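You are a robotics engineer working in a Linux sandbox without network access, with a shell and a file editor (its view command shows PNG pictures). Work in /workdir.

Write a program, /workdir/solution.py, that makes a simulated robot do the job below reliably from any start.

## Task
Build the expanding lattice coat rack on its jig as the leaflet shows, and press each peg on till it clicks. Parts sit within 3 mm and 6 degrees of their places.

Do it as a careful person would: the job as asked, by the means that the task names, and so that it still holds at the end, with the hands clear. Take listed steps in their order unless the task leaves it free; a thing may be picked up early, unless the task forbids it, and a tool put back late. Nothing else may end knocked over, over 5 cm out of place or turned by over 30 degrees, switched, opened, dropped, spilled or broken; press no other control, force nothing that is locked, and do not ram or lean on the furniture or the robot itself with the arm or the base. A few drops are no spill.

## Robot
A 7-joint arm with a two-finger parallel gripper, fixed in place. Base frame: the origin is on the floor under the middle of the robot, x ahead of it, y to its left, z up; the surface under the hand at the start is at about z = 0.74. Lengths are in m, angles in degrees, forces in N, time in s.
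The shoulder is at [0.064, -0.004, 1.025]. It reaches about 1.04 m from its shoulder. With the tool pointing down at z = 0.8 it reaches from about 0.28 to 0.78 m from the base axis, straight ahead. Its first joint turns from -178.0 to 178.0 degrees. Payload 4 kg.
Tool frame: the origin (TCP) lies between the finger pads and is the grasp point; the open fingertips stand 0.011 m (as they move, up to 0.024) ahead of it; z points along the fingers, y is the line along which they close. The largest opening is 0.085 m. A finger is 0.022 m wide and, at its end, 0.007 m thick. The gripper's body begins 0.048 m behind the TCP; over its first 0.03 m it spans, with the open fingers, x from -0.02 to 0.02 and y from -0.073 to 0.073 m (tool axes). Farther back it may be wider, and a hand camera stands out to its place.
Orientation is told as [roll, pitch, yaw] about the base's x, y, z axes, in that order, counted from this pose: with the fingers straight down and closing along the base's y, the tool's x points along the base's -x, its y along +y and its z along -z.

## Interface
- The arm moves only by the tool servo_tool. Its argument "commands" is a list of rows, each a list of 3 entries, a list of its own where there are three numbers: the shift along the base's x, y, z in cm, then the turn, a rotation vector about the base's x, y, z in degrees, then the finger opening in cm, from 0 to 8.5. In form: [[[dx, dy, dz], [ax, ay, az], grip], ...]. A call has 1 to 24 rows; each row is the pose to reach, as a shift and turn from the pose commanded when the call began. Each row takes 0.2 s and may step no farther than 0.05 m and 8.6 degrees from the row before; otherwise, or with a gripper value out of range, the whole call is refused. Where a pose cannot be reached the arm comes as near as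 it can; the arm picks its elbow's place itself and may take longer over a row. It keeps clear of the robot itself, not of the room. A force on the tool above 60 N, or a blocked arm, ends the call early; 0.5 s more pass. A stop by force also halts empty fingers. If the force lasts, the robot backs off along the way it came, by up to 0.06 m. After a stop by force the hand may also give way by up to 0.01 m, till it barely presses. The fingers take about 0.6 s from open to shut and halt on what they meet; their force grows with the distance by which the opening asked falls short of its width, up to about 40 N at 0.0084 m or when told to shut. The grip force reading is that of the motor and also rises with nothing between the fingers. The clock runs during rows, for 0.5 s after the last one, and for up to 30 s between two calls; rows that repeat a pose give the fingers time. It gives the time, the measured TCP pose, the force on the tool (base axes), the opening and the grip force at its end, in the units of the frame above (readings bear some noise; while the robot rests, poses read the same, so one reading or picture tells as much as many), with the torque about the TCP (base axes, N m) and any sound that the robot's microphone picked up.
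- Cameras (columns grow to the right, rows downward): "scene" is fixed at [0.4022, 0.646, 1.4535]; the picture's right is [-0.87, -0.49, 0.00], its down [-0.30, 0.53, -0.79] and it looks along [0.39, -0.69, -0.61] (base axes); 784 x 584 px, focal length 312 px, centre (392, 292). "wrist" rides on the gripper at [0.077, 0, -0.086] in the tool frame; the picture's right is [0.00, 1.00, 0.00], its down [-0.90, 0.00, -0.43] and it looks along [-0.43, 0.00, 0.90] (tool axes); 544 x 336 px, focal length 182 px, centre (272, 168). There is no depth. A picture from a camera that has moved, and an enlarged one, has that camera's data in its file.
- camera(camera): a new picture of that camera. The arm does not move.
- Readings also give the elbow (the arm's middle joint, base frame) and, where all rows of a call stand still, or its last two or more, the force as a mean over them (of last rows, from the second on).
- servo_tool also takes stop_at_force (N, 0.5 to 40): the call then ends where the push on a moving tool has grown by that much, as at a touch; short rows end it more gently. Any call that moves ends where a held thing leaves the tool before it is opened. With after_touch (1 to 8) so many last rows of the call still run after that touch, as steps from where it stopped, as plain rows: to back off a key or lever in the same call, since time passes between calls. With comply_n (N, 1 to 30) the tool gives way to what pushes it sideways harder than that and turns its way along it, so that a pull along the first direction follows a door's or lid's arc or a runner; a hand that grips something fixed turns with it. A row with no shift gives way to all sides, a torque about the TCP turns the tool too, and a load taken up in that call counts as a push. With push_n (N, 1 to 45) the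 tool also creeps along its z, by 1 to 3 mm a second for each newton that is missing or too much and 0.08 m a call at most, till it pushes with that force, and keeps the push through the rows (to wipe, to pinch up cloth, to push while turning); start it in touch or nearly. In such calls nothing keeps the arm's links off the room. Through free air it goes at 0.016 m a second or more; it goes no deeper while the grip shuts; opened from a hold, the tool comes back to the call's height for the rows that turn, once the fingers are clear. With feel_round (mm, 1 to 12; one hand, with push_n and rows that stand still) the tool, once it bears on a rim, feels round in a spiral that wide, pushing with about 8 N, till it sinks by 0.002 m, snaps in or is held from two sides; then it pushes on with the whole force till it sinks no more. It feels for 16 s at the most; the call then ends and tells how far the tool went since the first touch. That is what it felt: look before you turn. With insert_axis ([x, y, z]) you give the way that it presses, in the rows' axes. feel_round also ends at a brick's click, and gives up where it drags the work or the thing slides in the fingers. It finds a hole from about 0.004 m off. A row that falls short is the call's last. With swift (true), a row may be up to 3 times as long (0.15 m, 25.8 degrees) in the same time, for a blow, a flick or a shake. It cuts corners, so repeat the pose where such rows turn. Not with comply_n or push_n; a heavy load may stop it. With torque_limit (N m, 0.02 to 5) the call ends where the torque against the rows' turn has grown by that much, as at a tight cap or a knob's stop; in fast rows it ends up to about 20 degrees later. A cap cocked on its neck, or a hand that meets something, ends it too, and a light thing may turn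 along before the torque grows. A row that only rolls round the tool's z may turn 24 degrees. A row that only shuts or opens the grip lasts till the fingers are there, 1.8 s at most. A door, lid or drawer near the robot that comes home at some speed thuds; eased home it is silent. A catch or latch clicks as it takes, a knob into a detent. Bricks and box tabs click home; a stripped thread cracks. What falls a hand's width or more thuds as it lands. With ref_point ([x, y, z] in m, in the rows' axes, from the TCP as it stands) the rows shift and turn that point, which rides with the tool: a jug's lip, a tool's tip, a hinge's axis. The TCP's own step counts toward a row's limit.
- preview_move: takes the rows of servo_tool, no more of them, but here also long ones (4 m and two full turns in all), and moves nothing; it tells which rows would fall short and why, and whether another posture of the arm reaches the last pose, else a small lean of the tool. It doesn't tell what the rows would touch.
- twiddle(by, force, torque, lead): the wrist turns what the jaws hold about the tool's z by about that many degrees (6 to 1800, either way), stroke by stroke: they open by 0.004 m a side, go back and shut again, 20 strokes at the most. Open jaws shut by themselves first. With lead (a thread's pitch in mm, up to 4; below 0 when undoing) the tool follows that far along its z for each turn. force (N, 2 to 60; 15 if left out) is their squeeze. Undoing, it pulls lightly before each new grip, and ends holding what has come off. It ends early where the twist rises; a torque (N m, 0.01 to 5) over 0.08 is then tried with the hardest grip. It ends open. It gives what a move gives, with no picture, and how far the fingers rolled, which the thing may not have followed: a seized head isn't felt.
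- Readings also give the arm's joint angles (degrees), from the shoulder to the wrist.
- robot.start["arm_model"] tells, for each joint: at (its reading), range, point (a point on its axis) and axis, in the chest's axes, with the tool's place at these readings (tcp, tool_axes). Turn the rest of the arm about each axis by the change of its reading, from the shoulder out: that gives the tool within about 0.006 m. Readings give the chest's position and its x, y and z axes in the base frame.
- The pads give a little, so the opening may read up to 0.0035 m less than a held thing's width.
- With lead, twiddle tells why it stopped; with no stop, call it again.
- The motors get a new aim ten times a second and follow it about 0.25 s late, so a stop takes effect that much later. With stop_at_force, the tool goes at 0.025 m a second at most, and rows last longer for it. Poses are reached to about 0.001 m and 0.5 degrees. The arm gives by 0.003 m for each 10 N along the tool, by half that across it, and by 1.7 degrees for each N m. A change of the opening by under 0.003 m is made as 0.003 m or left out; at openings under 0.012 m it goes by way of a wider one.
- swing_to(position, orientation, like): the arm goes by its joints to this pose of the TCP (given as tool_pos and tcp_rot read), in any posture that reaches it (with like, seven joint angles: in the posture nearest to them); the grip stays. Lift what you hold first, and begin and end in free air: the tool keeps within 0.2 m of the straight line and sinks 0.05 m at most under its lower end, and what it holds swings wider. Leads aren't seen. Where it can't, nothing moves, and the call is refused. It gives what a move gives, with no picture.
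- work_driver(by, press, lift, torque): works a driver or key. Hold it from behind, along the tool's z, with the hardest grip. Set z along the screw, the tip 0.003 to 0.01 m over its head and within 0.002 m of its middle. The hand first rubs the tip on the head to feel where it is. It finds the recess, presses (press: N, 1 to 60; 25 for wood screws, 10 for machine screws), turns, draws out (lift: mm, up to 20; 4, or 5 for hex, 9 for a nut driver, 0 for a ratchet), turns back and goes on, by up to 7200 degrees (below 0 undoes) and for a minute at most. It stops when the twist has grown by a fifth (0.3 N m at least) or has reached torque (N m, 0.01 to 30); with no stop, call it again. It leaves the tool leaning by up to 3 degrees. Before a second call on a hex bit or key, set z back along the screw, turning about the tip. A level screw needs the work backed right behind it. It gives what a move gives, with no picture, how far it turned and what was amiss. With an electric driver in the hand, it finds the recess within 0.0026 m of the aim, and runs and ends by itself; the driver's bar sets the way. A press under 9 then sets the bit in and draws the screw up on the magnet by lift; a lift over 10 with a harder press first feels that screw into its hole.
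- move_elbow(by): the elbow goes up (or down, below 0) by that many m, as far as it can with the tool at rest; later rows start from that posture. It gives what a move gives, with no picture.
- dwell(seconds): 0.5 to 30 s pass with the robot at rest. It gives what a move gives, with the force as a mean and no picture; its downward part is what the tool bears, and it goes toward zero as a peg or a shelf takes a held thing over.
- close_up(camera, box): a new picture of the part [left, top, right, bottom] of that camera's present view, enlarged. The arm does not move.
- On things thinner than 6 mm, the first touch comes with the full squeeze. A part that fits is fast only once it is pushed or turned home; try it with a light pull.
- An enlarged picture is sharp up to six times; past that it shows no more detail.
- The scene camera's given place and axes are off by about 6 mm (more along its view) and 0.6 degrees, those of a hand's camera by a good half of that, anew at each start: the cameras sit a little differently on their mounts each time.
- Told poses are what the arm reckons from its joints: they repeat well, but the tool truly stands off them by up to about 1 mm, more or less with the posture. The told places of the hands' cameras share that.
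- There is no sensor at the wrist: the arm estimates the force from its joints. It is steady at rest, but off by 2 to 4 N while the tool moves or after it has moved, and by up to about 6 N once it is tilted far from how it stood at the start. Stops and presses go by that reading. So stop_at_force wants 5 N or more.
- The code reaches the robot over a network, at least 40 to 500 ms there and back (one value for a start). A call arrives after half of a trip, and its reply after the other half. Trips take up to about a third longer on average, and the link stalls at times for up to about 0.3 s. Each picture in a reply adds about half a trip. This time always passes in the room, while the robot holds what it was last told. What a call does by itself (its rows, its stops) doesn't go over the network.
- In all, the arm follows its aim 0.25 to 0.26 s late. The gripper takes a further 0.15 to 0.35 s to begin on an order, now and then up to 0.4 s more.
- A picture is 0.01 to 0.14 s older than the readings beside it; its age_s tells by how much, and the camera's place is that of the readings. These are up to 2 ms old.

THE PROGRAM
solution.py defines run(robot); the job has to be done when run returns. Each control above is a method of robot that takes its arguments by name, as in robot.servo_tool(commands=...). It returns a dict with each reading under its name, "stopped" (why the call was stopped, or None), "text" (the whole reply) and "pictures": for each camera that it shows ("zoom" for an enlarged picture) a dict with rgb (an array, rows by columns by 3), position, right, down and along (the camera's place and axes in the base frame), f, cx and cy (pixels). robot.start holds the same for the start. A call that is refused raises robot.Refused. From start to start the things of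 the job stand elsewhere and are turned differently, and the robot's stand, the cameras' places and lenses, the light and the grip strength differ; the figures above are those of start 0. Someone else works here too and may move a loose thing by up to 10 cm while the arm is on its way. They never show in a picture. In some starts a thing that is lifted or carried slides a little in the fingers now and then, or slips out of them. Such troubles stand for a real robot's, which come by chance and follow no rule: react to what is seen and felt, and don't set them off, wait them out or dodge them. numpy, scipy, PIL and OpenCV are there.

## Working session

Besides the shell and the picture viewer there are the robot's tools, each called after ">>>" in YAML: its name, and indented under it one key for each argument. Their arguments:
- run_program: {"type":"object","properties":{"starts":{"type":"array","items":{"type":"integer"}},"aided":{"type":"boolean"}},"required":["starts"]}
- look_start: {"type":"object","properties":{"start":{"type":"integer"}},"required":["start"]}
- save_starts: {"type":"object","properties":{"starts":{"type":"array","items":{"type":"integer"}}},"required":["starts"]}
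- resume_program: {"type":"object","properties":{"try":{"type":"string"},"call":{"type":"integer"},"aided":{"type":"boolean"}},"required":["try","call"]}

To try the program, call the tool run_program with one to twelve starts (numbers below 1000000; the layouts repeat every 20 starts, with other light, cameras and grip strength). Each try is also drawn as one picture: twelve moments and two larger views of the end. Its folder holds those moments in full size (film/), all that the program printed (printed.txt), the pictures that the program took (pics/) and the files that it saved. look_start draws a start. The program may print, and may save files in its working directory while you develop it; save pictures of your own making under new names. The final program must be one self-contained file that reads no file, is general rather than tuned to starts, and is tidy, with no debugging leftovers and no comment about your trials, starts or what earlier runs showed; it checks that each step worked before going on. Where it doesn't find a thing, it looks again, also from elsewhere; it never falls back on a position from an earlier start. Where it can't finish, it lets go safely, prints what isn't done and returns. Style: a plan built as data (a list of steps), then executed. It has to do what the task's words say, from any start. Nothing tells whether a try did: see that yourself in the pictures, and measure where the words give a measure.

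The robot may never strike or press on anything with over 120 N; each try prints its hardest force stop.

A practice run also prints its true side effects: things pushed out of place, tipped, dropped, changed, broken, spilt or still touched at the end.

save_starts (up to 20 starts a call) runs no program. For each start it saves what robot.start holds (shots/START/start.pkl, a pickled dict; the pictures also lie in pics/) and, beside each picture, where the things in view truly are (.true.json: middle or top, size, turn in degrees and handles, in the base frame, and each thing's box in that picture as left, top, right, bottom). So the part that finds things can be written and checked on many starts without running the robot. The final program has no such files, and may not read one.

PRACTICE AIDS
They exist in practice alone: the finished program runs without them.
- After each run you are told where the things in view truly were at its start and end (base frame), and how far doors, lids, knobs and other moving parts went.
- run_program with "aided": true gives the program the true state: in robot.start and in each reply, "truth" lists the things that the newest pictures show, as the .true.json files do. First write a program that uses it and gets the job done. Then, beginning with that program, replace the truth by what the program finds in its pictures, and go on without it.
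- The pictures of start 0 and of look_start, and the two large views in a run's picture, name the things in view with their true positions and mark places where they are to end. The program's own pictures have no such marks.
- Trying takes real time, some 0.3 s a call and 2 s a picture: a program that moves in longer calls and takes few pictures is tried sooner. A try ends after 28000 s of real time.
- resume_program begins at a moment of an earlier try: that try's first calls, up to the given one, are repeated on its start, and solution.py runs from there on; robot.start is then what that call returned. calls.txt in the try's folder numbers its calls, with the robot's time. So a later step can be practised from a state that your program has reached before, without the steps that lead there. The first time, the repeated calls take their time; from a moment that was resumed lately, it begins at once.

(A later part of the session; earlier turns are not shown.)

>>> run_program:
  starts: [0]

```text
start 0: the program crashed; ended at 3 s after 1 calls; force stops 0; side effects: none; picture: runs/004_start0/film.png
truly, at the start (base frame, m): pivot pin middle [0.596, 0.237, 0.766], turned -90.0 degrees; pivot pin middle [0.642, 0.237, 0.766], turned -90.0 degrees; pivot pin middle [0.688, 0.237, 0.766], turned -90.0 degrees; pivot pin middle [0.734, 0.237, 0.766], turned -90.0 degrees; pivot pin middle [0.619, 0.193, 0.766], turned -90.0 degrees; pivot pin middle [0.665, 0.193, 0.766], turned -90.0 degrees; pivot pin middle [0.711, 0.193, 0.766], turned -90.0 degrees; short slat middle [0.774, -0.416, 0.755], turned 12.0 degrees; long slat middle [0.686, -0.316, 0.755], turned 3.0 degrees; short slat middle [0.611, -0.469, 0.745], turned 6.0 degrees; short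 slat middle [0.767, -0.362, 0.755], turned 0.0 degrees; long slat middle [0.718, -0.233, 0.755], turned 2.0 degrees; short slat middle [0.593, -0.391, 0.755], turned -1.0 degrees; coat peg middle [0.596, 0.347, 0.775], turned 0.0 degrees; coat peg middle [0.642, 0.347, 0.775], turned 0.0 degrees; coat peg middle [0.688, 0.347, 0.775], turned 0.0 degrees
truly, at the end (base frame, m): pivot pin middle [0.596, 0.237, 0.766], turned -90.0 degrees; pivot pin middle [0.642, 0.237, 0.766], turned -90.0 degrees; pivot pin middle [0.688, 0.237, 0.766], turned -90.0 degrees; pivot pin middle [0.734, 0.237, 0.766], turned -90.0 degrees; pivot pin middle [0.619, 0.193, 0.766], turned -90.0 degrees; pivot pin middle [0.665, 0.193, 0.766], turned -90.0 degrees; pivot pin middle [0.711, 0.193, 0.766], turned -90.0 degrees; short slat middle [0.774, -0.416, 0.755], turned 12.0 degrees; long slat middle [0.686, -0.316, 0.755], turned 3.0 degrees; short slat middle [0.611, -0.469, 0.745], turned 6.0 degrees; short slat middle [0.767, -0.362, 0.755], turned 0.0 degrees; long slat middle [0.718, -0.233, 0.755], turned 2.0 degrees; short slat middle [0.593, -0.391, 0.755], turned -1.0 degrees; coat peg middle [0.596, 0.347, 0.775], turned 0.0 degrees; coat peg middle [0.642, 0.347, 0.775], turned 0.0 degrees; coat peg middle [0.688, 0.347, 0.775], turned 0.0 degrees
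>> [0.55, 0, 0.93] [0, 0, 0] 1.3 [] time_s: 2.7 | tool_pos: [0.5503, -0.0009, 0.9302] | tcp_rot: [0.0, 0.0, 0.0] | force: [2.6, 1.4, 0.0] | wrist_torque: [-0.28, 0.43, -0.05] | width: 0.0851 | gripper_force: 0.0 | joint angles: [-9.5, 31.5, -14.5, 87.3, 8.5, 62.4, 173.0] | elbow: [0.2742, -0.0408, 1.3852] | joints allow a turn about the tool's z of: [360.0, -40.0] | chest position: [0.0001, -0.0002, 1.0248] | chest axes: [[1.0, -0.0001, 0.0], [0.0001, 1.0, 0.0], [0.0, 0.0, 1.0]]
dict_keys(['stopped', 'text', 'time_s', 'tool_pos', 'tcp_rot', 'force', 'wrist_torque', 'width', 'gripper_force', 'joint angles', 'elbow', "joints allow a turn about the tool's z of", 'chest position', 'chest axes', 'pictures'])
{'stopped': None, 'time_s': 2.7, 'tool_pos': [0.5503, -0.0009, 0.9302], 'tcp_rot': [0.0, 0.0, 0.0], 'force': [2.6, 1.4, 0.0], 'wrist_torque': [-0.28, 0.43, -0.05], 'width': 0.0851, 'gripper_force': 0.0, 'joint angles': [-9.5, 31.5, -14.5, 87.3, 8.5, 62.4, 173.0], 'elbow': [0.2742, -0.0408, 1.3852], "joints allow a turn about the tool's z of": [360.0, -40.0], 'chest position': [0.0001, -0.0002, 1.0248], 'chest axes': [[1.0, -0.0001, 0.0], [0.0001, 1.0, 0.0], [0.0, 0.0, 1.0]]}
Traceback (most recent call last):
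  File "solution.py", line 19, in run
    print({k:v for k,v in r['pictures']['wrist'].items() if k!='rgb'})
                          ~~~~~~~~~~~~~^^^^^^^^^
KeyError: 'wrist'
```

```bash
cd /workdir && cat > solution.py <<'EOF'
import numpy as np, time
from scipy.spatial.transform import Rotation as Rot
def run(robot):
    st={'p':np.array(robot.start['tool_pos']),'R':Rot.from_euler('xyz',robot.start['tcp_rot'],degrees=True),'g':8.5}
    def show(r): print('   ',{k:r[k] for k in ('time_s','tool_pos','tcp_rot','force','width','joint angles','stopped')})
    def move(p,rpy,g=None,**kw):
        R=Rot.from_euler('xyz',rpy,degrees=True)
        if g is not None: st['g']=g
        d=np.array(p)-st['p']; rv=(R*st['R'].inv()).as_rotvec(degrees=True)
        n=int(max(np.linalg.norm(d)/0.04,np.linalg.norm(rv)/8,1))+1
        rows=[[list(d*100*(i+1)/n),list(rv*(i+1)/n),st['g']] for i in range(n)]
        t=time.time()
        r=robot.servo_tool(commands=rows+[rows[-1]]*3,**kw)
        st['p']=np.array(p);st['R']=R
        print('>>',p,rpy,round(time.time()-t,2));show(r)
        return r
    r=robot.swing_to(position=[0.52,0,0.98],orientation=[0,0,180],like=[0,25,0,90,0,65,0]);show(r)
    st['p']=np.array([0.52,0,0.98]);st['R']=Rot.from_euler('xyz',[0,0,180],degrees=True)
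    def cam():
        t=time.time();r=robot.camera(camera='wrist');print(round(time.time()-t,2),r['text'][:100],list(r.keys()),{k:v for k,v in r['pictures']['wrist'].items() if k!='rgb'})
    cam()
    move([0.65,0,0.90],[0,0,180]);cam()
    r=robot.close_up(camera='wrist',box=[136,50,408,236]);print(r['text'],r.keys(),{k:v for k,v in r['pictures']['zoom'].items() if k!='rgb'},r['pictures']['zoom']['rgb'].shape)
    move([0.65,0,0.83],[0,0,180],2.2);cam()
    r=robot.close_up(camera='wrist',box=[200,170,344,300])
    move([0.65,0,0.83],[0,0,180],0.7);cam()
    r=robot.close_up(camera='wrist',box=[200,170,344,300])
    move([0.63,0.25,0.88],[0,0,200],8.5);cam()
    move([0.66,-0.33,0.88],[0,0,160],8.5);cam()
    print(robot.preview_move(commands=[[[12,-8,-10],[0,0,0],8.5]]))
EOF
```

```text
(no output)
```

>>> run_program:
  starts: [4]

```text
start 4: the program ran to its end; ended at 27 s after 16 calls; force stops 0; side effects: none; picture: runs/005_start4/film.png
truly, at the start (base frame, m): pivot pin middle [0.596, 0.237, 0.766], turned -90.0 degrees; pivot pin middle [0.642, 0.237, 0.766], turned -90.0 degrees; pivot pin middle [0.688, 0.237, 0.766], turned -90.0 degrees; pivot pin middle [0.734, 0.237, 0.766], turned -90.0 degrees; pivot pin middle [0.619, 0.193, 0.766], turned -90.0 degrees; pivot pin middle [0.665, 0.193, 0.766], turned -90.0 degrees; pivot pin middle [0.711, 0.193, 0.766], turned -90.0 degrees; short slat middle [0.785, -0.451, 0.753], turned 16.0 degrees; long slat middle [0.685, -0.306, 0.755], turned 0.0 degrees; short slat middle [0.549, -0.438, 0.753], turned 0.0 degrees; short slat middle [0.747, -0.365, 0.755], turned -3.0 degrees; long slat middle [0.685, -0.25, 0.755], turned 0.0 degrees; short slat middle [0.476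, -0.283, 0.745], turned -34.0 degrees; coat peg middle [0.596, 0.347, 0.775], turned 0.0 degrees; coat peg middle [0.642, 0.347, 0.775], turned 0.0 degrees; coat peg middle [0.688, 0.347, 0.775], turned 0.0 degrees
truly, at the end (base frame, m): pivot pin middle [0.596, 0.237, 0.766], turned -90.0 degrees; pivot pin middle [0.642, 0.237, 0.766], turned -90.0 degrees; pivot pin middle [0.688, 0.237, 0.766], turned -90.0 degrees; pivot pin middle [0.734, 0.237, 0.766], turned -90.0 degrees; pivot pin middle [0.619, 0.193, 0.766], turned -90.0 degrees; pivot pin middle [0.665, 0.193, 0.766], turned -90.0 degrees; pivot pin middle [0.711, 0.193, 0.766], turned -90.0 degrees; short slat middle [0.785, -0.451, 0.753], turned 16.0 degrees; long slat middle [0.685, -0.306, 0.755], turned 0.0 degrees; short slat middle [0.549, -0.438, 0.753], turned 0.0 degrees; short slat middle [0.747, -0.365, 0.755], turned -3.0 degrees; long slat middle [0.685, -0.25, 0.755], turned 0.0 degrees; short slat middle [0.476, -0.283, 0.745], turned -34.0 degrees; coat peg middle [0.596, 0.347, 0.775], turned 0.0 degrees; coat peg middle [0.642, 0.347, 0.775], turned 0.0 degrees; coat peg middle [0.688, 0.347, 0.775], turned 0.0 degrees
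ngles': [0.4, 49.5, 0.9, 70.7, -0.7, 60.1, 0.6], 'stopped': None}
0.52 taken ['stopped', 'text', 'taken', 'pictures'] {'position': array([0.7272, 0.0014, 0.9168]), 'right': array([ 2.4e-03, -1.0e+00,  9.0e-04]), 'down': array([-0.901 , -0.0018,  0.4338]), 'along': array([-0.4338, -0.0019, -0.901 ]), 'f': 182.3, 'cx': 272.0, 'cy': 168.0, 'age_s': 0.095}
>> [0.65, 0, 0.83] [0, 0, 180] 1.11
    {'time_s': 17.1, 'tool_pos': [0.6504, 0.0003, 0.83], 'tcp_rot': [0.1, -0.3, -179.9], 'force': [-1.1, 1.2, -2.2], 'width': 0.0076, 'joint angles': [0.4, 49.5, 0.9, 70.7, -0.7, 60.1, 0.6], 'stopped': None}
0.45 taken ['stopped', 'text', 'taken', 'pictures'] {'position': array([0.7272, 0.0014, 0.9169]), 'right': array([ 0.0025, -1.    ,  0.001 ]), 'down': array([-0.901 , -0.0018,  0.4338]), 'along': array([-0.4338, -0.002 , -0.901 ]), 'f': 182.3, 'cx': 272.0, 'cy': 168.0, 'age_s': 0.076}
>> [0.63, 0.25, 0.88] [0, 0, 200] 1.4
    {'time_s': 21.1, 'tool_pos': [0.6299, 0.25, 0.8797], 'tcp_rot': [-0.1, -0.1, -160.2], 'force': [-1.2, 0.3, -2.1], 'width': 0.0853, 'joint angles': [22.2, 50.8, -3.2, 58.2, 2.6, 71.1, -5.3], 'stopped': None}
0.55 taken ['stopped', 'text', 'taken', 'pictures'] {'position': array([0.7018, 0.2767, 0.9669]), 'right': array([ 3.393e-01, -9.407e-01, -8.000e-04]), 'down': array([-0.8492, -0.3066,  0.43  ]), 'along': array([-0.4048, -0.1452, -0.9028]), 'f': 182.3, 'cx': 272.0, 'cy': 168.0, 'age_s': 0.073}
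>> [0.66, -0.33, 0.88] [0, 0, 160] 2.2
    {'time_s': 26.1, 'tool_pos': [0.6601, -0.3297, 0.8798], 'tcp_rot': [-0.1, 0.1, 160.0], 'force': [-2.0, 1.0, -0.6], 'width': 0.0853, 'joint angles': [-27.6, 62.0, 5.4, 34.0, -4.9, 84.1, 10.6], 'stopped': None}
0.53 taken ['stopped', 'text', 'taken', 'pictures'] {'position': array([ 0.7318, -0.3553,  0.9669]), 'right': array([-0.341 , -0.9401, -0.0023]), 'down': array([-0.8497,  0.3071,  0.4286]), 'along': array([-0.4022,  0.1482, -0.9035]), 'f': 182.3, 'cx': 272.0, 'cy': 168.0, 'age_s': 0.085}
{'stopped': None, 'text': 'would fall short: row 1 (row 1: joint 4 at its end (1 is at the shoulder); short by 0.127 m and 0.0 degrees; no clear posture reaches the last pose from here; it does with the tool turned by [-10.0, -28.0, 0.0] degrees about the base axes)', 'would fall short': 'row 1 (row 1: joint 4 at its end (1 is at the shoulder); short by 0.127 m and 0.0 degrees; no clear posture reaches the last pose from here; it does with the tool turned by [-10.0, -28.0, 0.0] degrees about the base axes)', 'pictures': {}}
```

```bash
cd /workdir && mkdir -p dev && cat > dev/grid.py <<'EOF'
import cv2, numpy as np, sys
def grid(files,cols,out,size=None,label=True):
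    ims=[cv2.imread(f) if isinstance(f,str) else f for f in files]
    size=size or ims[0].shape[1::-1]
    ims=[cv2.resize(i,size,interpolation=cv2.INTER_AREA) for i in ims]
    if label:
        for f,i in zip(files,ims):
            if isinstance(f,str): cv2.putText(i,f.split('/')[-1][:-4],(4,14),0,0.45,(0,255,255),1)
    while len(ims)%cols: ims.append(ims[0]*0)
    cv2.imwrite(out,np.vstack([np.hstack(ims[i:i+cols]) for i in range(0,len(ims),cols)]))
if __name__=='__main__':
    grid(sys.argv[2:],int(sys.argv[1]),'/tmp/a.png')
EOF
head -c 1500 runs/005_start4/printed.txt; cat runs/005_start4/calls.txt | cut -c1-150; python3 dev/grid.py 3 runs/005_start4/pics/00[1-9]*.png; ls runs/005_start4/pics
```

```text
    {'time_s': 8.0, 'tool_pos': [0.5198, -0.0001, 0.9798], 'tcp_rot': [0.0, 0.0, -179.9], 'force': [-1.4, 0.4, -0.3], 'width': 0.0853, 'joint angles': [0.0, 23.7, 0.3, 88.8, -0.1, 67.5, 0.4], 'stopped': None}
0.62 taken ['stopped', 'text', 'taken', 'pictures'] {'position': array([5.9620e-01, 8.0000e-04, 1.0673e+00]), 'right': array([ 2.e-03, -1.e+00,  9.e-04]), 'down': array([-0.9032, -0.0015,  0.4293]), 'along': array([-0.4293, -0.0016, -0.9032]), 'f': 182.3, 'cx': 272.0, 'cy': 168.0, 'age_s': 0.066}
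>> [0.65, 0, 0.9] [0, 0, 180] 1.16
    {'time_s': 10.8, 'tool_pos': [0.6499, 0.0003, 0.8998], 'tcp_rot': [0.1, 0.0, -179.9], 'force': [-1.1, -0.7, -2.5], 'width': 0.0853, 'joint angles': [0.4, 44.8, 0.9, 66.4, -0.6, 68.8, 0.6], 'stopped': None}
0.43 taken ['stopped', 'text', 'taken', 'pictures'] {'position': array([0.7262, 0.0013, 0.987 ]), 'right': array([ 2.4e-03, -1.0e+00,  9.0e-04]), 'down': array([-0.9034, -0.0017,  0.4288]), 'along': array([-0.4288, -0.0018, -0.9034]), 'f': 182.3, 'cx': 272.0, 'cy': 168.0, 'age_s': 0.084}
1.81 times; it has an f, cx and cy of its own dict_keys(['stopped', 'text', '1.81 times; it has an f, cx and cy of its own', 'pictures']) {'position': array([0.7262, 0.0012, 0.9871]), 'right': array([ 2.4e-03, -1.0e+00,  9.0e-04]), 'down': array([-0.9035, -0.0017,  0.4287]), 'along': array([-0.4287, -0.0018, -0.9035]), 'f': 329.3, 'cx': 272.0, 'cy': 213.2, 'age_s': 0.087} (336, 544, 3)
>> [0.65, 0, 0.83] [0, 0, 180] 0.95
    {'time_s': 13.8, 'tool_pos': [1 8.0 s swing_to
2 8.3 s camera
3 10.8 s servo_tool
4 11.1 s camera
5 11.7 s close_up
6 13.8 s servo_tool
7 14.1 s camera
8 14.6 s close_up
9 17.1 s servo_tool
10 17.5 s camera
11 18.0 s close_up
12 21.1 s servo_tool
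13 21.5 s camera
14 26.1 s servo_tool
15 26.5 s camera
16 27.1 s preview_move
000_scene.json
000_scene.png
000_wrist.json
000_wrist.png
003_wrist.json
003_wrist.png
005_wrist.json
005_wrist.png
006_zoom.json
006_zoom.png
009_wrist.json
009_wrist.png
010_zoom.json
010_zoom.png
012_wrist.json
012_wrist.png
013_zoom.json
013_zoom.png
016_wrist.json
016_wrist.png
019_wrist.json
019_wrist.png
```

View /tmp/a.png

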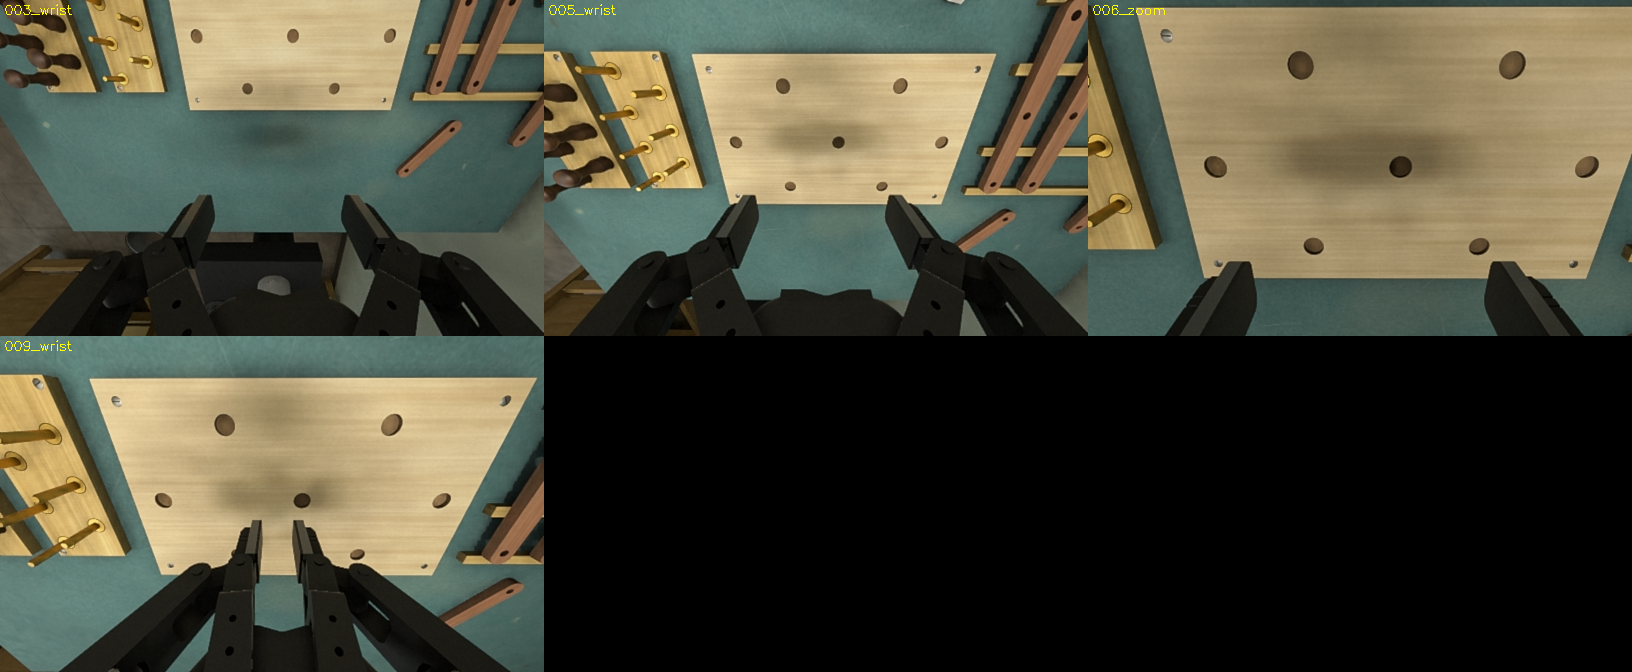

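```bash
cd /workdir && python3 dev/grid.py 3 runs/005_start4/pics/01*.png
```

```text
(no output)
```

View /tmp/a.png

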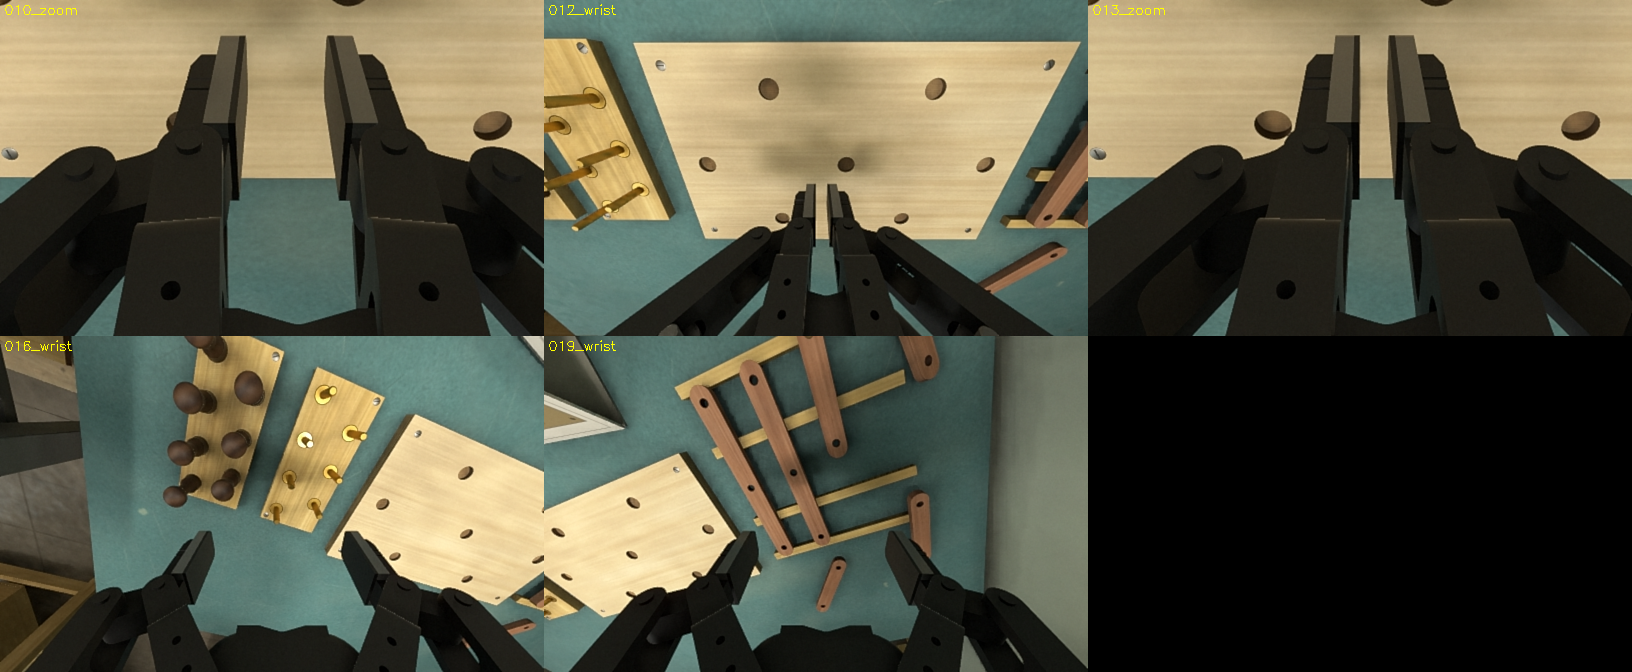

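```bash
cd /workdir
cat > solution.py <<'EOF'
import numpy as np, time, pickle
from scipy.spatial.transform import Rotation as Rot
def run(robot):
    log=[]
    st={'g':8.5}
    def move(p,rpy,g=None,**kw):
        R=rpy if isinstance(rpy,Rot) else Rot.from_euler('xyz',rpy,degrees=True)
        if g is not None: st['g']=g
        r=st['r']
        d=np.array(p)-r['tool_pos']; rv=(R*Rot.from_euler('xyz',r['tcp_rot'],degrees=True).inv()).as_rotvec(degrees=True)
        n=int(max(np.linalg.norm(d)/0.04,np.linalg.norm(rv)/8,1))+1
        rows=[[list(d*100*(i+1)/n),list(rv*(i+1)/n),st['g']] for i in range(n)]
        r=robot.servo_tool(commands=rows+[rows[-1]]*(0 if kw else 3),**kw)
        st['r']=r
        return r
    def cam(tag,box=None):
        r=robot.camera(camera='wrist') if box is None else robot.close_up(camera='wrist',box=[float(b) for b in box])
        p=r['pictures']['wrist' if box is None else 'zoom']
        log.append((tag,dict(p),{k:v for k,v in st['r'].items() if k!='pictures'}))
        return p
    def zoom(tag,P,half):
        p=cam(tag+'_full')
        d=np.array(P)-p['position'];z=d@p['along'];u=272+p['f']*(d@p['right'])/z;v=168+p['f']*(d@p['down'])/z
        h=half*p['f']/z
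        cam(tag,[max(u-h*1.619,0),max(v-h,0),min(u+h*1.619,544),min(v+h,336)])
    st['r']=robot.swing_to(position=[0.52,0,0.98],orientation=[0,0,180],like=[0,25,0,90,0,65,0])
    C=np.array([0.66,-0.03,0.752])
    for dx,dy,z,r,p,y in [(0,0,.92,0,0,180),(0,0,.84,0,0,180),(0,.07,.84,0,0,180),(0,-.07,.84,0,0,180),(-.06,0,.84,0,0,180),(.04,0,.84,0,0,180),
                       (0,0,.85,0,0,135),(0,0,.85,0,0,90),(0,0,.85,0,0,60),(0,0,.85,0,0,180),(0,0,.85,0,0,225),(0,0,.85,0,0,270),(0,0,.85,0,0,300),(0,0,.85,0,0,180),
                       (0,0,.86,0,20,180),(-.05,0,.86,0,-15,180),(0,0,.86,20,0,180),(0,0,.86,-20,0,180)]:
        move([C[0]+dx,C[1]+dy,z],[r,p,y]);cam('jig')
    for g in (8.5,6,4,3,2.2,1.5,0.8,0):
        move([0.66,-0.03,0.80],[0,0,180],g);r=robot.dwell(seconds=1);st['r']=r
        cam('finger',[272-90,168,272+90,279]);cam('fingerL',[272-90.7-g*6.5,170,272-g*6.5+20,238]);cam('fingerR',[272+g*6.5-20,170,272+90.7+g*6.5,238])
    r=move([0.66,0.02,0.79],[0,0,180],0)
    r=move([0.66,0.02,0.76],[0,0,180],0,stop_at_force=6);print(r['text'])
    r=robot.dwell(seconds=1);st['r']=r;print(r['text'])
    r=move([0.66,0.02,r['tool_pos'][2]-0.004],[0,0,180],0);print(r['text'])
    move([0.66,0.02,0.85],[0,0,180],8.5)
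    move([0.66,-0.03,0.80],[0,0,180],8.5);zoom('socket',C,0.02)
    move([0.60,0.21,0.85],[0,0,180]);move([0.60,0.237,0.82],[0,0,180]);zoom('pin',[0.596,0.237,0.766],0.025)
    move([0.56,0.237,0.83],[0,0,180]);zoom('pin',[0.642,0.237,0.766],0.02)
    move([0.56,0.237,0.86],[0,0,180])
    move([0.596,0.28,0.86],[0,0,180])
    move([0.596,0.347,0.84],[0,0,180]);zoom('peg',[0.596,0.347,0.775],0.03)
    move([0.54,0.347,0.86],[0,0,180])
    move([0.50,0.347,0.86],[0,0,90])
    move([0.50,0.27,0.80],[0,0,90]);zoom('peg',[0.596,0.347,0.775],0.04);zoom('pin',[0.596,0.237,0.766],0.03)
    move([0.50,0.27,0.78],[0,0,90]);zoom('peg',[0.596,0.347,0.775],0.04);zoom('pin',[0.596,0.237,0.766],0.03)
    move([0.50,0.27,0.90],[0,0,90]);move([0.55,0.1,0.90],[0,0,180])
    move([0.64,-0.25,0.82],[0,0,180]);zoom('slat',[0.685,-0.25,0.76],0.02);zoom('slat',[0.77,-0.25,0.76],0.03)
    move([0.60,-0.30,0.95],[0,0,180]);cam('over')
    move([0.60,-0.30,0.95],[0,25,180]);cam('over')
    move([0.55,0,1.05],[0,15,180]);cam('over')
    pickle.dump(log,open('log.pkl','wb'))
EOF
```

```text
(no output)
```

>>> run_program:
  starts: [9]

```text
start 9: the program ran to its end; ended at 157 s after 122 calls; force stops 0; side effects: none; picture: runs/006_start9/film.png
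truly, at the start (base frame, m): pivot pin middle [0.596, 0.237, 0.766], turned -90.0 degrees; pivot pin middle [0.642, 0.237, 0.766], turned -90.0 degrees; pivot pin middle [0.688, 0.237, 0.766], turned -90.0 degrees; pivot pin middle [0.734, 0.237, 0.766], turned -90.0 degrees; pivot pin middle [0.619, 0.193, 0.766], turned -90.0 degrees; pivot pin middle [0.665, 0.193, 0.766], turned -90.0 degrees; pivot pin middle [0.711, 0.192, 0.766], turned -93.0 degrees; short slat middle [0.747, -0.451, 0.753], turned -13.0 degrees; long slat middle [0.687, -0.292, 0.755], turned -2.0 degrees; short slat middle [0.522, -0.438, 0.75], turned -20.0 degrees; short slat middle [0.825, -0.38, 0.753], turned 6.0 degrees; long slat middle [0.685, -0.25, 0.755], turned 0.0 degrees; short slat middle [0.591, -0.342, 0.755], turned 8.0 degrees; coat peg middle [0.596, 0.347, 0.775], turned 0.0 degrees; coat peg middle [0.642, 0.347, 0.775], turned 0.0 degrees; coat peg middle [0.688, 0.347, 0.775], turned 0.0 degrees
truly, at the end (base frame, m): pivot pin middle [0.596, 0.237, 0.766], turned -90.0 degrees; pivot pin middle [0.642, 0.237, 0.766], turned -90.0 degrees; pivot pin middle [0.688, 0.237, 0.766], turned -90.0 degrees; pivot pin middle [0.734, 0.237, 0.766], turned -90.0 degrees; pivot pin middle [0.619, 0.193, 0.766], turned -90.0 degrees; pivot pin middle [0.665, 0.193, 0.766], turned -90.0 degrees; pivot pin middle [0.711, 0.192, 0.766], turned -93.0 degrees; short slat middle [0.747, -0.451, 0.753], turned -13.0 degrees; long slat middle [0.687, -0.292, 0.755], turned -2.0 degrees; short slat middle [0.522, -0.438, 0.75], turned -20.0 degrees; short slat middle [0.825, -0.38, 0.753], turned 6.0 degrees; long slat middle [0.685, -0.25, 0.755], turned 0.0 degrees; short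 slat middle [0.591, -0.342, 0.755], turned 8.0 degrees; coat peg middle [0.596, 0.347, 0.775], turned 0.0 degrees; coat peg middle [0.642, 0.347, 0.775], turned 0.0 degrees; coat peg middle [0.688, 0.347, 0.775], turned 0.0 degrees
time_s: 102.4
tool_pos: [0.66, 0.0196, 0.7784]
tcp_rot: [0.1, 0.0, 179.8]
force: [-2.2, -1.5, 1.7]
wrist_torque: [0.23, -0.22, -0.13]
width: 0.0
gripper_force: 28.8
joint angles: [2.4, 54.6, 1.2, 70.5, -1.1, 54.9, -1.2]
elbow: [0.4031, 0.009, 1.2688]
joints allow a turn about the tool's z of: [210.0, -210.0]
chest position: [-0.0, -0.0001, 1.0247]
chest axes: [[1.0, 0.0, 0.0], [0.0, 1.0, 0.0], [0.0, 0.0, 1.0]]
stopped in row 2: the force on the tool changed by as much as was asked; the commanded pose now lies on the row's line, as far along as the tool got
time_s: 104.2
tool_pos: [0.6603, 0.0195, 0.7784]
tcp_rot: [0.1, 0.1, 179.8]
force: [-1.8, -1.4, 1.0]
mean force: [-1.87, -1.44, 1.0]
wrist_torque: [0.22, -0.22, -0.12]
width: 0.0
gripper_force: 27.7
joint angles: [2.4, 54.6, 1.2, 70.5, -1.1, 54.8, -1.2]
elbow: [0.4031, 0.009, 1.2688]
chest position: [-0.0, -0.0001, 1.0247]
chest axes: [[1.0, 0.0, 0.0], [0.0, 1.0, 0.0], [0.0, 0.0, 1.0]]
time_s: 106.0
tool_pos: [0.6602, 0.02, 0.7784]
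tcp_rot: [-0.2, -0.1, -179.7]
force: [-5.1, -2.3, 6.7]
mean force: [-5.04, -2.26, 6.59]
wrist_torque: [0.24, -0.3, -0.06]
width: 0.0
gripper_force: 28.7
joint angles: [2.1, 54.7, 0.9, 70.2, -1.2, 55.2, -0.6]
elbow: [0.4039, 0.007, 1.268]
joints allow a turn about the tool's z of: [210.0, -210.0]
chest position: [-0.0002, -0.0001, 1.0247]
chest axes: [[1.0, 0.0, 0.0002], [0.0, 1.0, 0.0], [-0.0002, 0.0, 1.0]]
```

```bash
cd /workdir && ls runs/006_start9 && cat > /tmp/m.py <<'EOF'
import pickle, numpy as np, cv2, sys
sys.path.insert(0,'dev')
from grid import grid
L=pickle.load(open('runs/006_start9/log.pkl','rb'))
print([(i,t) for i,(t,p,r) in enumerate(L) if not t.startswith('finger')])
ims=[]
for i,(t,p,r) in enumerate(L):
    if t in('socket','pin','peg','slat','over'):
        im=p['rgb'][:,:,::-1].copy();cv2.putText(im,f'{i} {t}',(4,14),0,.5,(0,255,255),1);ims.append(im)
grid(ims[:12],3,'/tmp/a.png')
EOF
python3 /tmp/m.py
```

```text
calls.txt
film
film.png
log.pkl
pics
printed.txt
solution.py
[(0, 'jig'), (1, 'jig'), (2, 'jig'), (3, 'jig'), (4, 'jig'), (5, 'jig'), (6, 'jig'), (7, 'jig'), (8, 'jig'), (9, 'jig'), (10, 'jig'), (11, 'jig'), (12, 'jig'), (13, 'jig'), (14, 'jig'), (15, 'jig'), (16, 'jig'), (17, 'jig'), (42, 'socket_full'), (43, 'socket'), (44, 'pin_full'), (45, 'pin'), (46, 'pin_full'), (47, 'pin'), (48, 'peg_full'), (49, 'peg'), (50, 'peg_full'), (51, 'peg'), (52, 'pin_full'), (53, 'pin'), (54, 'peg_full'), (55, 'peg'), (56, 'pin_full'), (57, 'pin'), (58, 'slat_full'), (59, 'slat'), (60, 'slat_full'), (61, 'slat'), (62, 'over'), (63, 'over'), (64, 'over')]
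```

View /tmp/a.png

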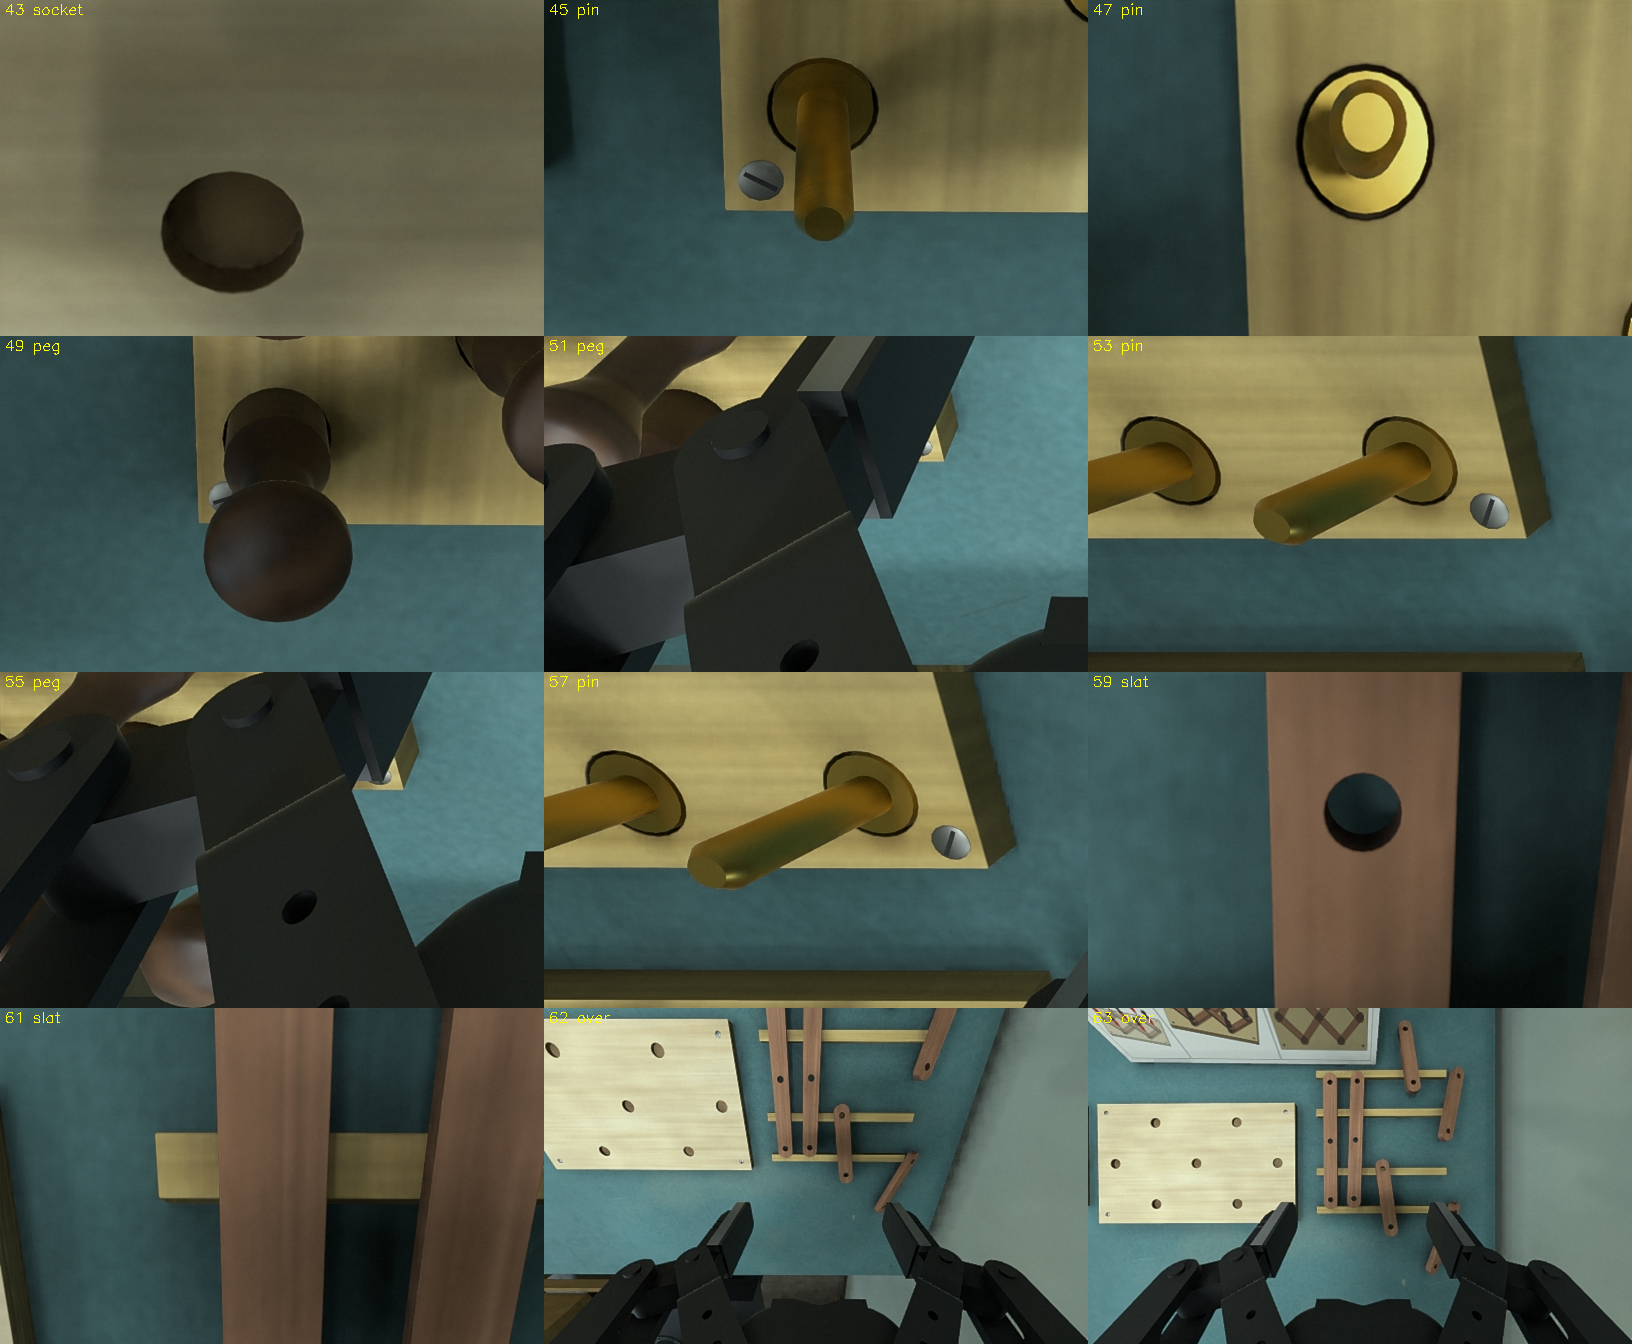

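```bash
cd /workdir && cat > dev/ba.py <<'EOF'
import pickle, numpy as np, cv2, sys
from scipy.spatial.transform import Rotation as Rot
from scipy.optimize import least_squares
np.set_printoptions(precision=2,suppress=True,linewidth=150)
L=pickle.load(open('runs/006_start9/log.pkl','rb'))
def told(p):
    R=np.stack([p['right'],p['down'],p['along']],1); R=Rot.from_matrix(R).as_matrix()
    return R,np.array(p['position'])
def toolpose(r): return Rot.from_euler('xyz',r['tcp_rot'],degrees=True).as_matrix()@np.diag([-1,1,-1]),np.array(r['tool_pos'])
M=[]
for t,p,r in L:
    R,c=told(p);Rt,pt=toolpose(r)
    M.append(np.r_[Rt.T@(c-pt)*1000,Rot.from_matrix(Rt.T@R).as_rotvec(degrees=True)])
M=np.array(M);print('mount',M.mean(0),M.std(0))
def pose(p,d):
    R,c=told(p); return R@Rot.from_rotvec(d[3:6]).as_matrix(), c+R@d[:3]
def proj(p,d,P):
    R,c=pose(p,d); q=(P-c)@R
    x=q[...,:2]/q[...,2:]
    if len(d)>6: x=x*(1+d[6]+d[7]*(x**2).sum(-1,keepdims=True))
    return x*p['f']+[p['cx'],p['cy']]
def edges(img,uv,n,half,pol=0):
    s=np.arange(-half,half+.01,.25)
    pts=uv[:,None]+s[None,:,None]*n[:,None]-0.5
    prof=cv2.remap(img,pts[...,0].astype('f4'),pts[...,1].astype('f4'),cv2.INTER_CUBIC)
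    g=prof[:,4:]-prof[:,:-4]
    g=g.mean(-1)*pol if pol else np.linalg.norm(g,axis=-1)
    k=np.clip(g.argmax(1),1,g.shape[1]-2);i=np.arange(len(k))
    a,b,c=g[i,k-1],g[i,k],g[i,k+1]
    o=np.clip(0.5*(a-c)/(a-2*b+c-1e-9),-1,1)
    return uv+n*(s[2:-2][k]+o*.25)[:,None],b
if __name__=='__main__':
    a=np.radians(38.);u,v=0.096*np.sin(a),0.096*np.cos(a)
    V=[p for t,p,r in L if t=='jig']
    # blobs -> sockets
    p=V[0];g=p['rgb'].mean(2)
    m=(g<0.62*cv2.medianBlur(g.astype('u1'),31)).astype('u1')
    n,lab,st,cen=cv2.connectedComponentsWithStats(m)
    R,c=told(p);S=[]
    for k in range(1,n):
        ray=R@np.r_[(cen[k]+.5-[272,168])/p['f'],1];P=c+ray*(0.755-c[2])/ray[2]
        if 40<st[k,4]<300 and abs(P[0]-.66)<.08 and abs(P[1]+.03)<.16: S.append(P)
    S=np.array(S);print(S*1000)
    th=np.linspace(0,2*np.pi,32,endpoint=False);ring=np.stack([np.cos(th),np.sin(th),0*th],1)
    x=np.r_[np.zeros(8),S.ravel(),0.0085]
    for it,half in enumerate([7,5,3,2,2]):
        obs=[]
        d=x[:8];S=x[8:-1].reshape(-1,3)
        for vi,p in enumerate(V):
            if it==0 and vi not in(0,1,2,3,4,5): continue
            img=cv2.GaussianBlur(p['rgb'].astype('f4'),(0,0),.6)
            for k in range(len(S)):
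                uv=proj(p,d,S[k]+ring*x[-1])
                if uv.min()<6 or uv[:,0].max()>538 or uv[:,1].max()>330: continue
                t=np.roll(uv,-1,0)-np.roll(uv,1,0);n=np.stack([t[:,1],-t[:,0]],1);n/=np.linalg.norm(n,axis=1,keepdims=True)
                n*=np.sign(((uv-uv.mean(0))*n).sum(1))[:,None]
                e,b=edges(img,uv,n,half,1)
                if (b>6).mean()<.95: continue
                obs.append((vi,k,e,n))
        def res(x):
            S=x[8:-1].reshape(-1,3)
            return np.concatenate([((proj(V[vi],x[:8],S[k]+ring*x[-1])-e)*n).sum(1) for vi,k,e,n in obs]+[x[:3]/.01,x[3:6]/.02,x[6:8]/(.1 if len(sys.argv)>1 else 1e-5)])
        sol=least_squares(res,x,loss='soft_l1',f_scale=.3,x_scale=1e-3);x=sol.x
        print(it,len(obs),'rms',np.sqrt(np.mean(sol.fun**2)).round(3),x[:3]*1000,np.degrees(x[3:6]),x[6:8]*100,x[-1]*1000)
    S=x[8:-1].reshape(-1,3);print(S*1000)
    for vi,p in enumerate(V):
        o=[q for q in obs if q[0]==vi]
        def res2(y):
            P=lambda k:(S[k]-S.mean(0)+ring*x[-1])@Rot.from_rotvec(y[3:]).as_matrix().T+S.mean(0)+y[:3]
            return np.concatenate([((proj(p,x[:8],P(k))-e)*n).sum(1) for _,k,e,n in o])
        s=least_squares(res2,np.zeros(6),loss='soft_l1',f_scale=.3,x_scale=1e-3)
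        print(vi,len(o),s.x[:3]*1000,np.degrees(s.x[3:]),np.sqrt(np.mean(s.fun**2)).round(2))
    np.save('dev/ba.npy',x)
EOF
python3 dev/ba.py 1 | head -20 | tail -12;  python3 dev/ba.py
```

```text
0 39 rms 0.362 [ 1.63 -1.78  2.73] [ 0.26 -0.01 -0.08] [ 0.36 -0.04] 8.223148150502324
1 85 rms 0.358 [-0.89  3.74  2.6 ] [ 0.18 -0.14 -0.02] [ 0.09 -0.01] 8.188123139986898
2 108 rms 0.165 [-0.83  3.64  3.1 ] [ 0.09 -0.18 -0.03] [-0.19  0.  ] 8.236409474836089
3 108 rms 0.166 [-0.83  3.65  3.09] [ 0.09 -0.18 -0.03] [-0.19  0.  ] 8.236726652351662
4 108 rms 0.166 [-0.84  3.64  3.11] [ 0.09 -0.18 -0.03] [-0.19 -0.  ] 8.23664098008701
[[ 717.09   43.59  755.18]
 [ 716.85  -92.13  755.  ]
 [ 649.41  111.44  755.47]
 [ 649.15  -24.14  755.16]
 [ 648.88 -159.9   755.02]
 [ 581.53   43.79  755.38]
 [ 581.24  -91.89  755.28]]
mount [ 76.57  -0.48 -87.   -19.93 -20.04  88.47] [0.27 0.33 0.18 0.06 0.03 0.03]
[[ 721.08   42.37  755.  ]
 [ 720.93  -94.05  755.  ]
 [ 652.85  110.55  755.  ]
 [ 652.71  -25.65  755.  ]
 [ 652.35 -162.72  755.  ]
 [ 584.53   42.76  755.  ]
 [ 584.39  -94.07  755.  ]]
0 39 rms 0.362 [ 0.9  -0.89  2.56] [ 0.26 -0.01 -0.08] [ 0. -0.] 8.224194832093541
1 86 rms 0.422 [-0.94  3.87  2.76] [ 0.17 -0.13 -0.02] [ 0. -0.] 8.192547947234385
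2 108 rms 0.166 [-0.83  3.6   2.79] [ 0.08 -0.18 -0.03] [-0.  0.] 8.236394735498159
3 108 rms 0.167 [-0.84  3.59  2.79] [ 0.08 -0.17 -0.03] [-0.  0.] 8.237253270859927
4 108 rms 0.167 [-0.83  3.59  2.79] [ 0.08 -0.18 -0.03] [-0.  0.] 8.23725736822232
[[ 717.09   43.59  755.15]
 [ 716.84  -92.13  754.95]
 [ 649.39  111.45  755.41]
 [ 649.15  -24.15  755.14]
 [ 648.87 -159.89  754.97]
 [ 581.51   43.79  755.32]
 [ 581.24  -91.89  755.24]]
0 7 [-0.09  0.04  0.26] [-0.    0.05 -0.  ] 0.11
1 6 [-0.06 -0.17  0.07] [-0.   -0.01 -0.02] 0.1
2 6 [-0.02  0.09 -0.11] [-0.05 -0.05  0.  ] 0.13
3 7 [ 0.14 -0.01  0.09] [-0.    0.02  0.  ] 0.11
4 5 [ 0.05 -0.18 -0.35] [-0.03 -0.05  0.02] 0.1
5 7 [0.11 0.09 0.17] [ 0.01  0.   -0.02] 0.14
6 6 [-0.05 -0.13 -0.14] [-0.07 -0.02  0.01] 0.14
7 5 [-0.03 -0.03  0.  ] [-0.05  0.08 -0.01] 0.12
8 6 [ 0.17 -0.18  0.18] [-0.04  0.12  0.01] 0.13
9 6 [-0.17  0.06  0.11] [-0.01  0.01 -0.01] 0.11
10 6 [-0.07  0.    0.15] [ 0.02 -0.06  0.02] 0.13
11 5 [0.03 0.07 0.04] [0.08 0.06 0.03] 0.09
12 6 [ 0.23  0.05 -0.03] [ 0.13 -0.04  0.05] 0.12
13 6 [0.06 0.08 0.11] [-0.03 -0.07 -0.01] 0.11
14 7 [-0.14 -0.03 -0.24] [-0.03 -0.05 -0.04] 0.1
15 5 [0.05 0.12 0.05] [ 0.   -0.04  0.01] 0.1
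16 6 [-0.15 -0.01 -0.12] [ 0.   -0.01 -0.02] 0.11
17 6 [0.07 0.12 0.02] [-0.04 -0.01  0.01] 0.12
```

```bash
cd /workdir
cat > /tmp/m.py <<'EOF'
import sys; sys.path.insert(0,'dev'); sys.argv=sys.argv[:1]
from ba import *
from grid import grid
M=[]
for s in range(20):
    d=pickle.load(open(f'shots/{s}/start.pkl','rb'));R,c=told(d['pictures']['wrist']);Rt,pt=toolpose(d)
    M.append(np.r_[Rt.T@(c-pt)*1000,Rot.from_matrix(Rt.T@R).as_rotvec(degrees=True)])
M=np.array(M);print(M.mean(0),M.std(0)); print(Rot.from_rotvec(M.mean(0)[3:],degrees=True).as_matrix().T.round(4).tolist())
d=np.load('dev/ba.npy')[:6]
def unwrap(p,base,H,W=0.016,sc=8000):
    R,c=pose(p,d);e=np.cross([0,0,1],base-c);e/=np.linalg.norm(e)
    a,z=np.meshgrid(np.arange(-W,W,1/sc),np.arange(H,-0.012,-1/sc))
    uv=proj(p,d,base+a[...,None]*e+z[...,None]*[0,0,1])-.5
    im=cv2.remap(p['rgb'][:,:,::-1].copy(),uv[...,0].astype('f4'),uv[...,1].astype('f4'),cv2.INTER_CUBIC)
    im=(255*(im/255.)**.6).astype('u1')
    for k in range(-10,int(H*1000),5):
        y=int((H-k/1000)*sc);cv2.line(im,(0,y),(12,y),(0,255,255));cv2.putText(im,str(k),(14,y+4),0,.35,(0,255,255))
    for k in range(-15,16,5): x=int((W+k/1000)*sc);cv2.line(im,(x,0),(x,10),(0,255,255))
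    print('elev',np.degrees(np.arctan2(c[2]-base[2]-H/2,np.linalg.norm((c-base)[:2]))))
    return im
ims=[unwrap(L[57][1],np.array([.5955,.2375,.747]),.07),unwrap(L[49][1],np.array([.5955,.3475,.747]),.07),unwrap(L[54][1],np.array([.6875,.3475,.747]),.07),unwrap(L[54][1],np.array([.7105,.3035,.747]),.07)]
import json
p=json.load(open('runs/003_start4/pics/004_zoom.json'));p['rgb']=cv2.imread('runs/003_start4/pics/004_zoom.png')[:,:,::-1]
d=np.zeros(6)
ims.append(unwrap(p,np.array([.596,.347,.747]),.07,W=.035))
cv2.imwrite('/tmp/a.png',np.hstack(ims))
EOF
python3 /tmp/m.py
```

```text
mount [ 76.57  -0.48 -87.   -19.93 -20.04  88.47] [0.27 0.33 0.18 0.06 0.03 0.03]
[ 76.77   0.08 -87.01 -19.99 -19.99  88.39] [0.61 0.49 0.16 0.07 0.05 0.06]
[[-0.0001, 1.0, -0.0001], [-0.9027, -0.0002, -0.4304], [-0.4304, 0.0, 0.9027]]
elev 39.2266606694222
elev 63.07198658853182
elev 19.311192089579365
elev 19.657003865886143
elev 39.71744717118328
```

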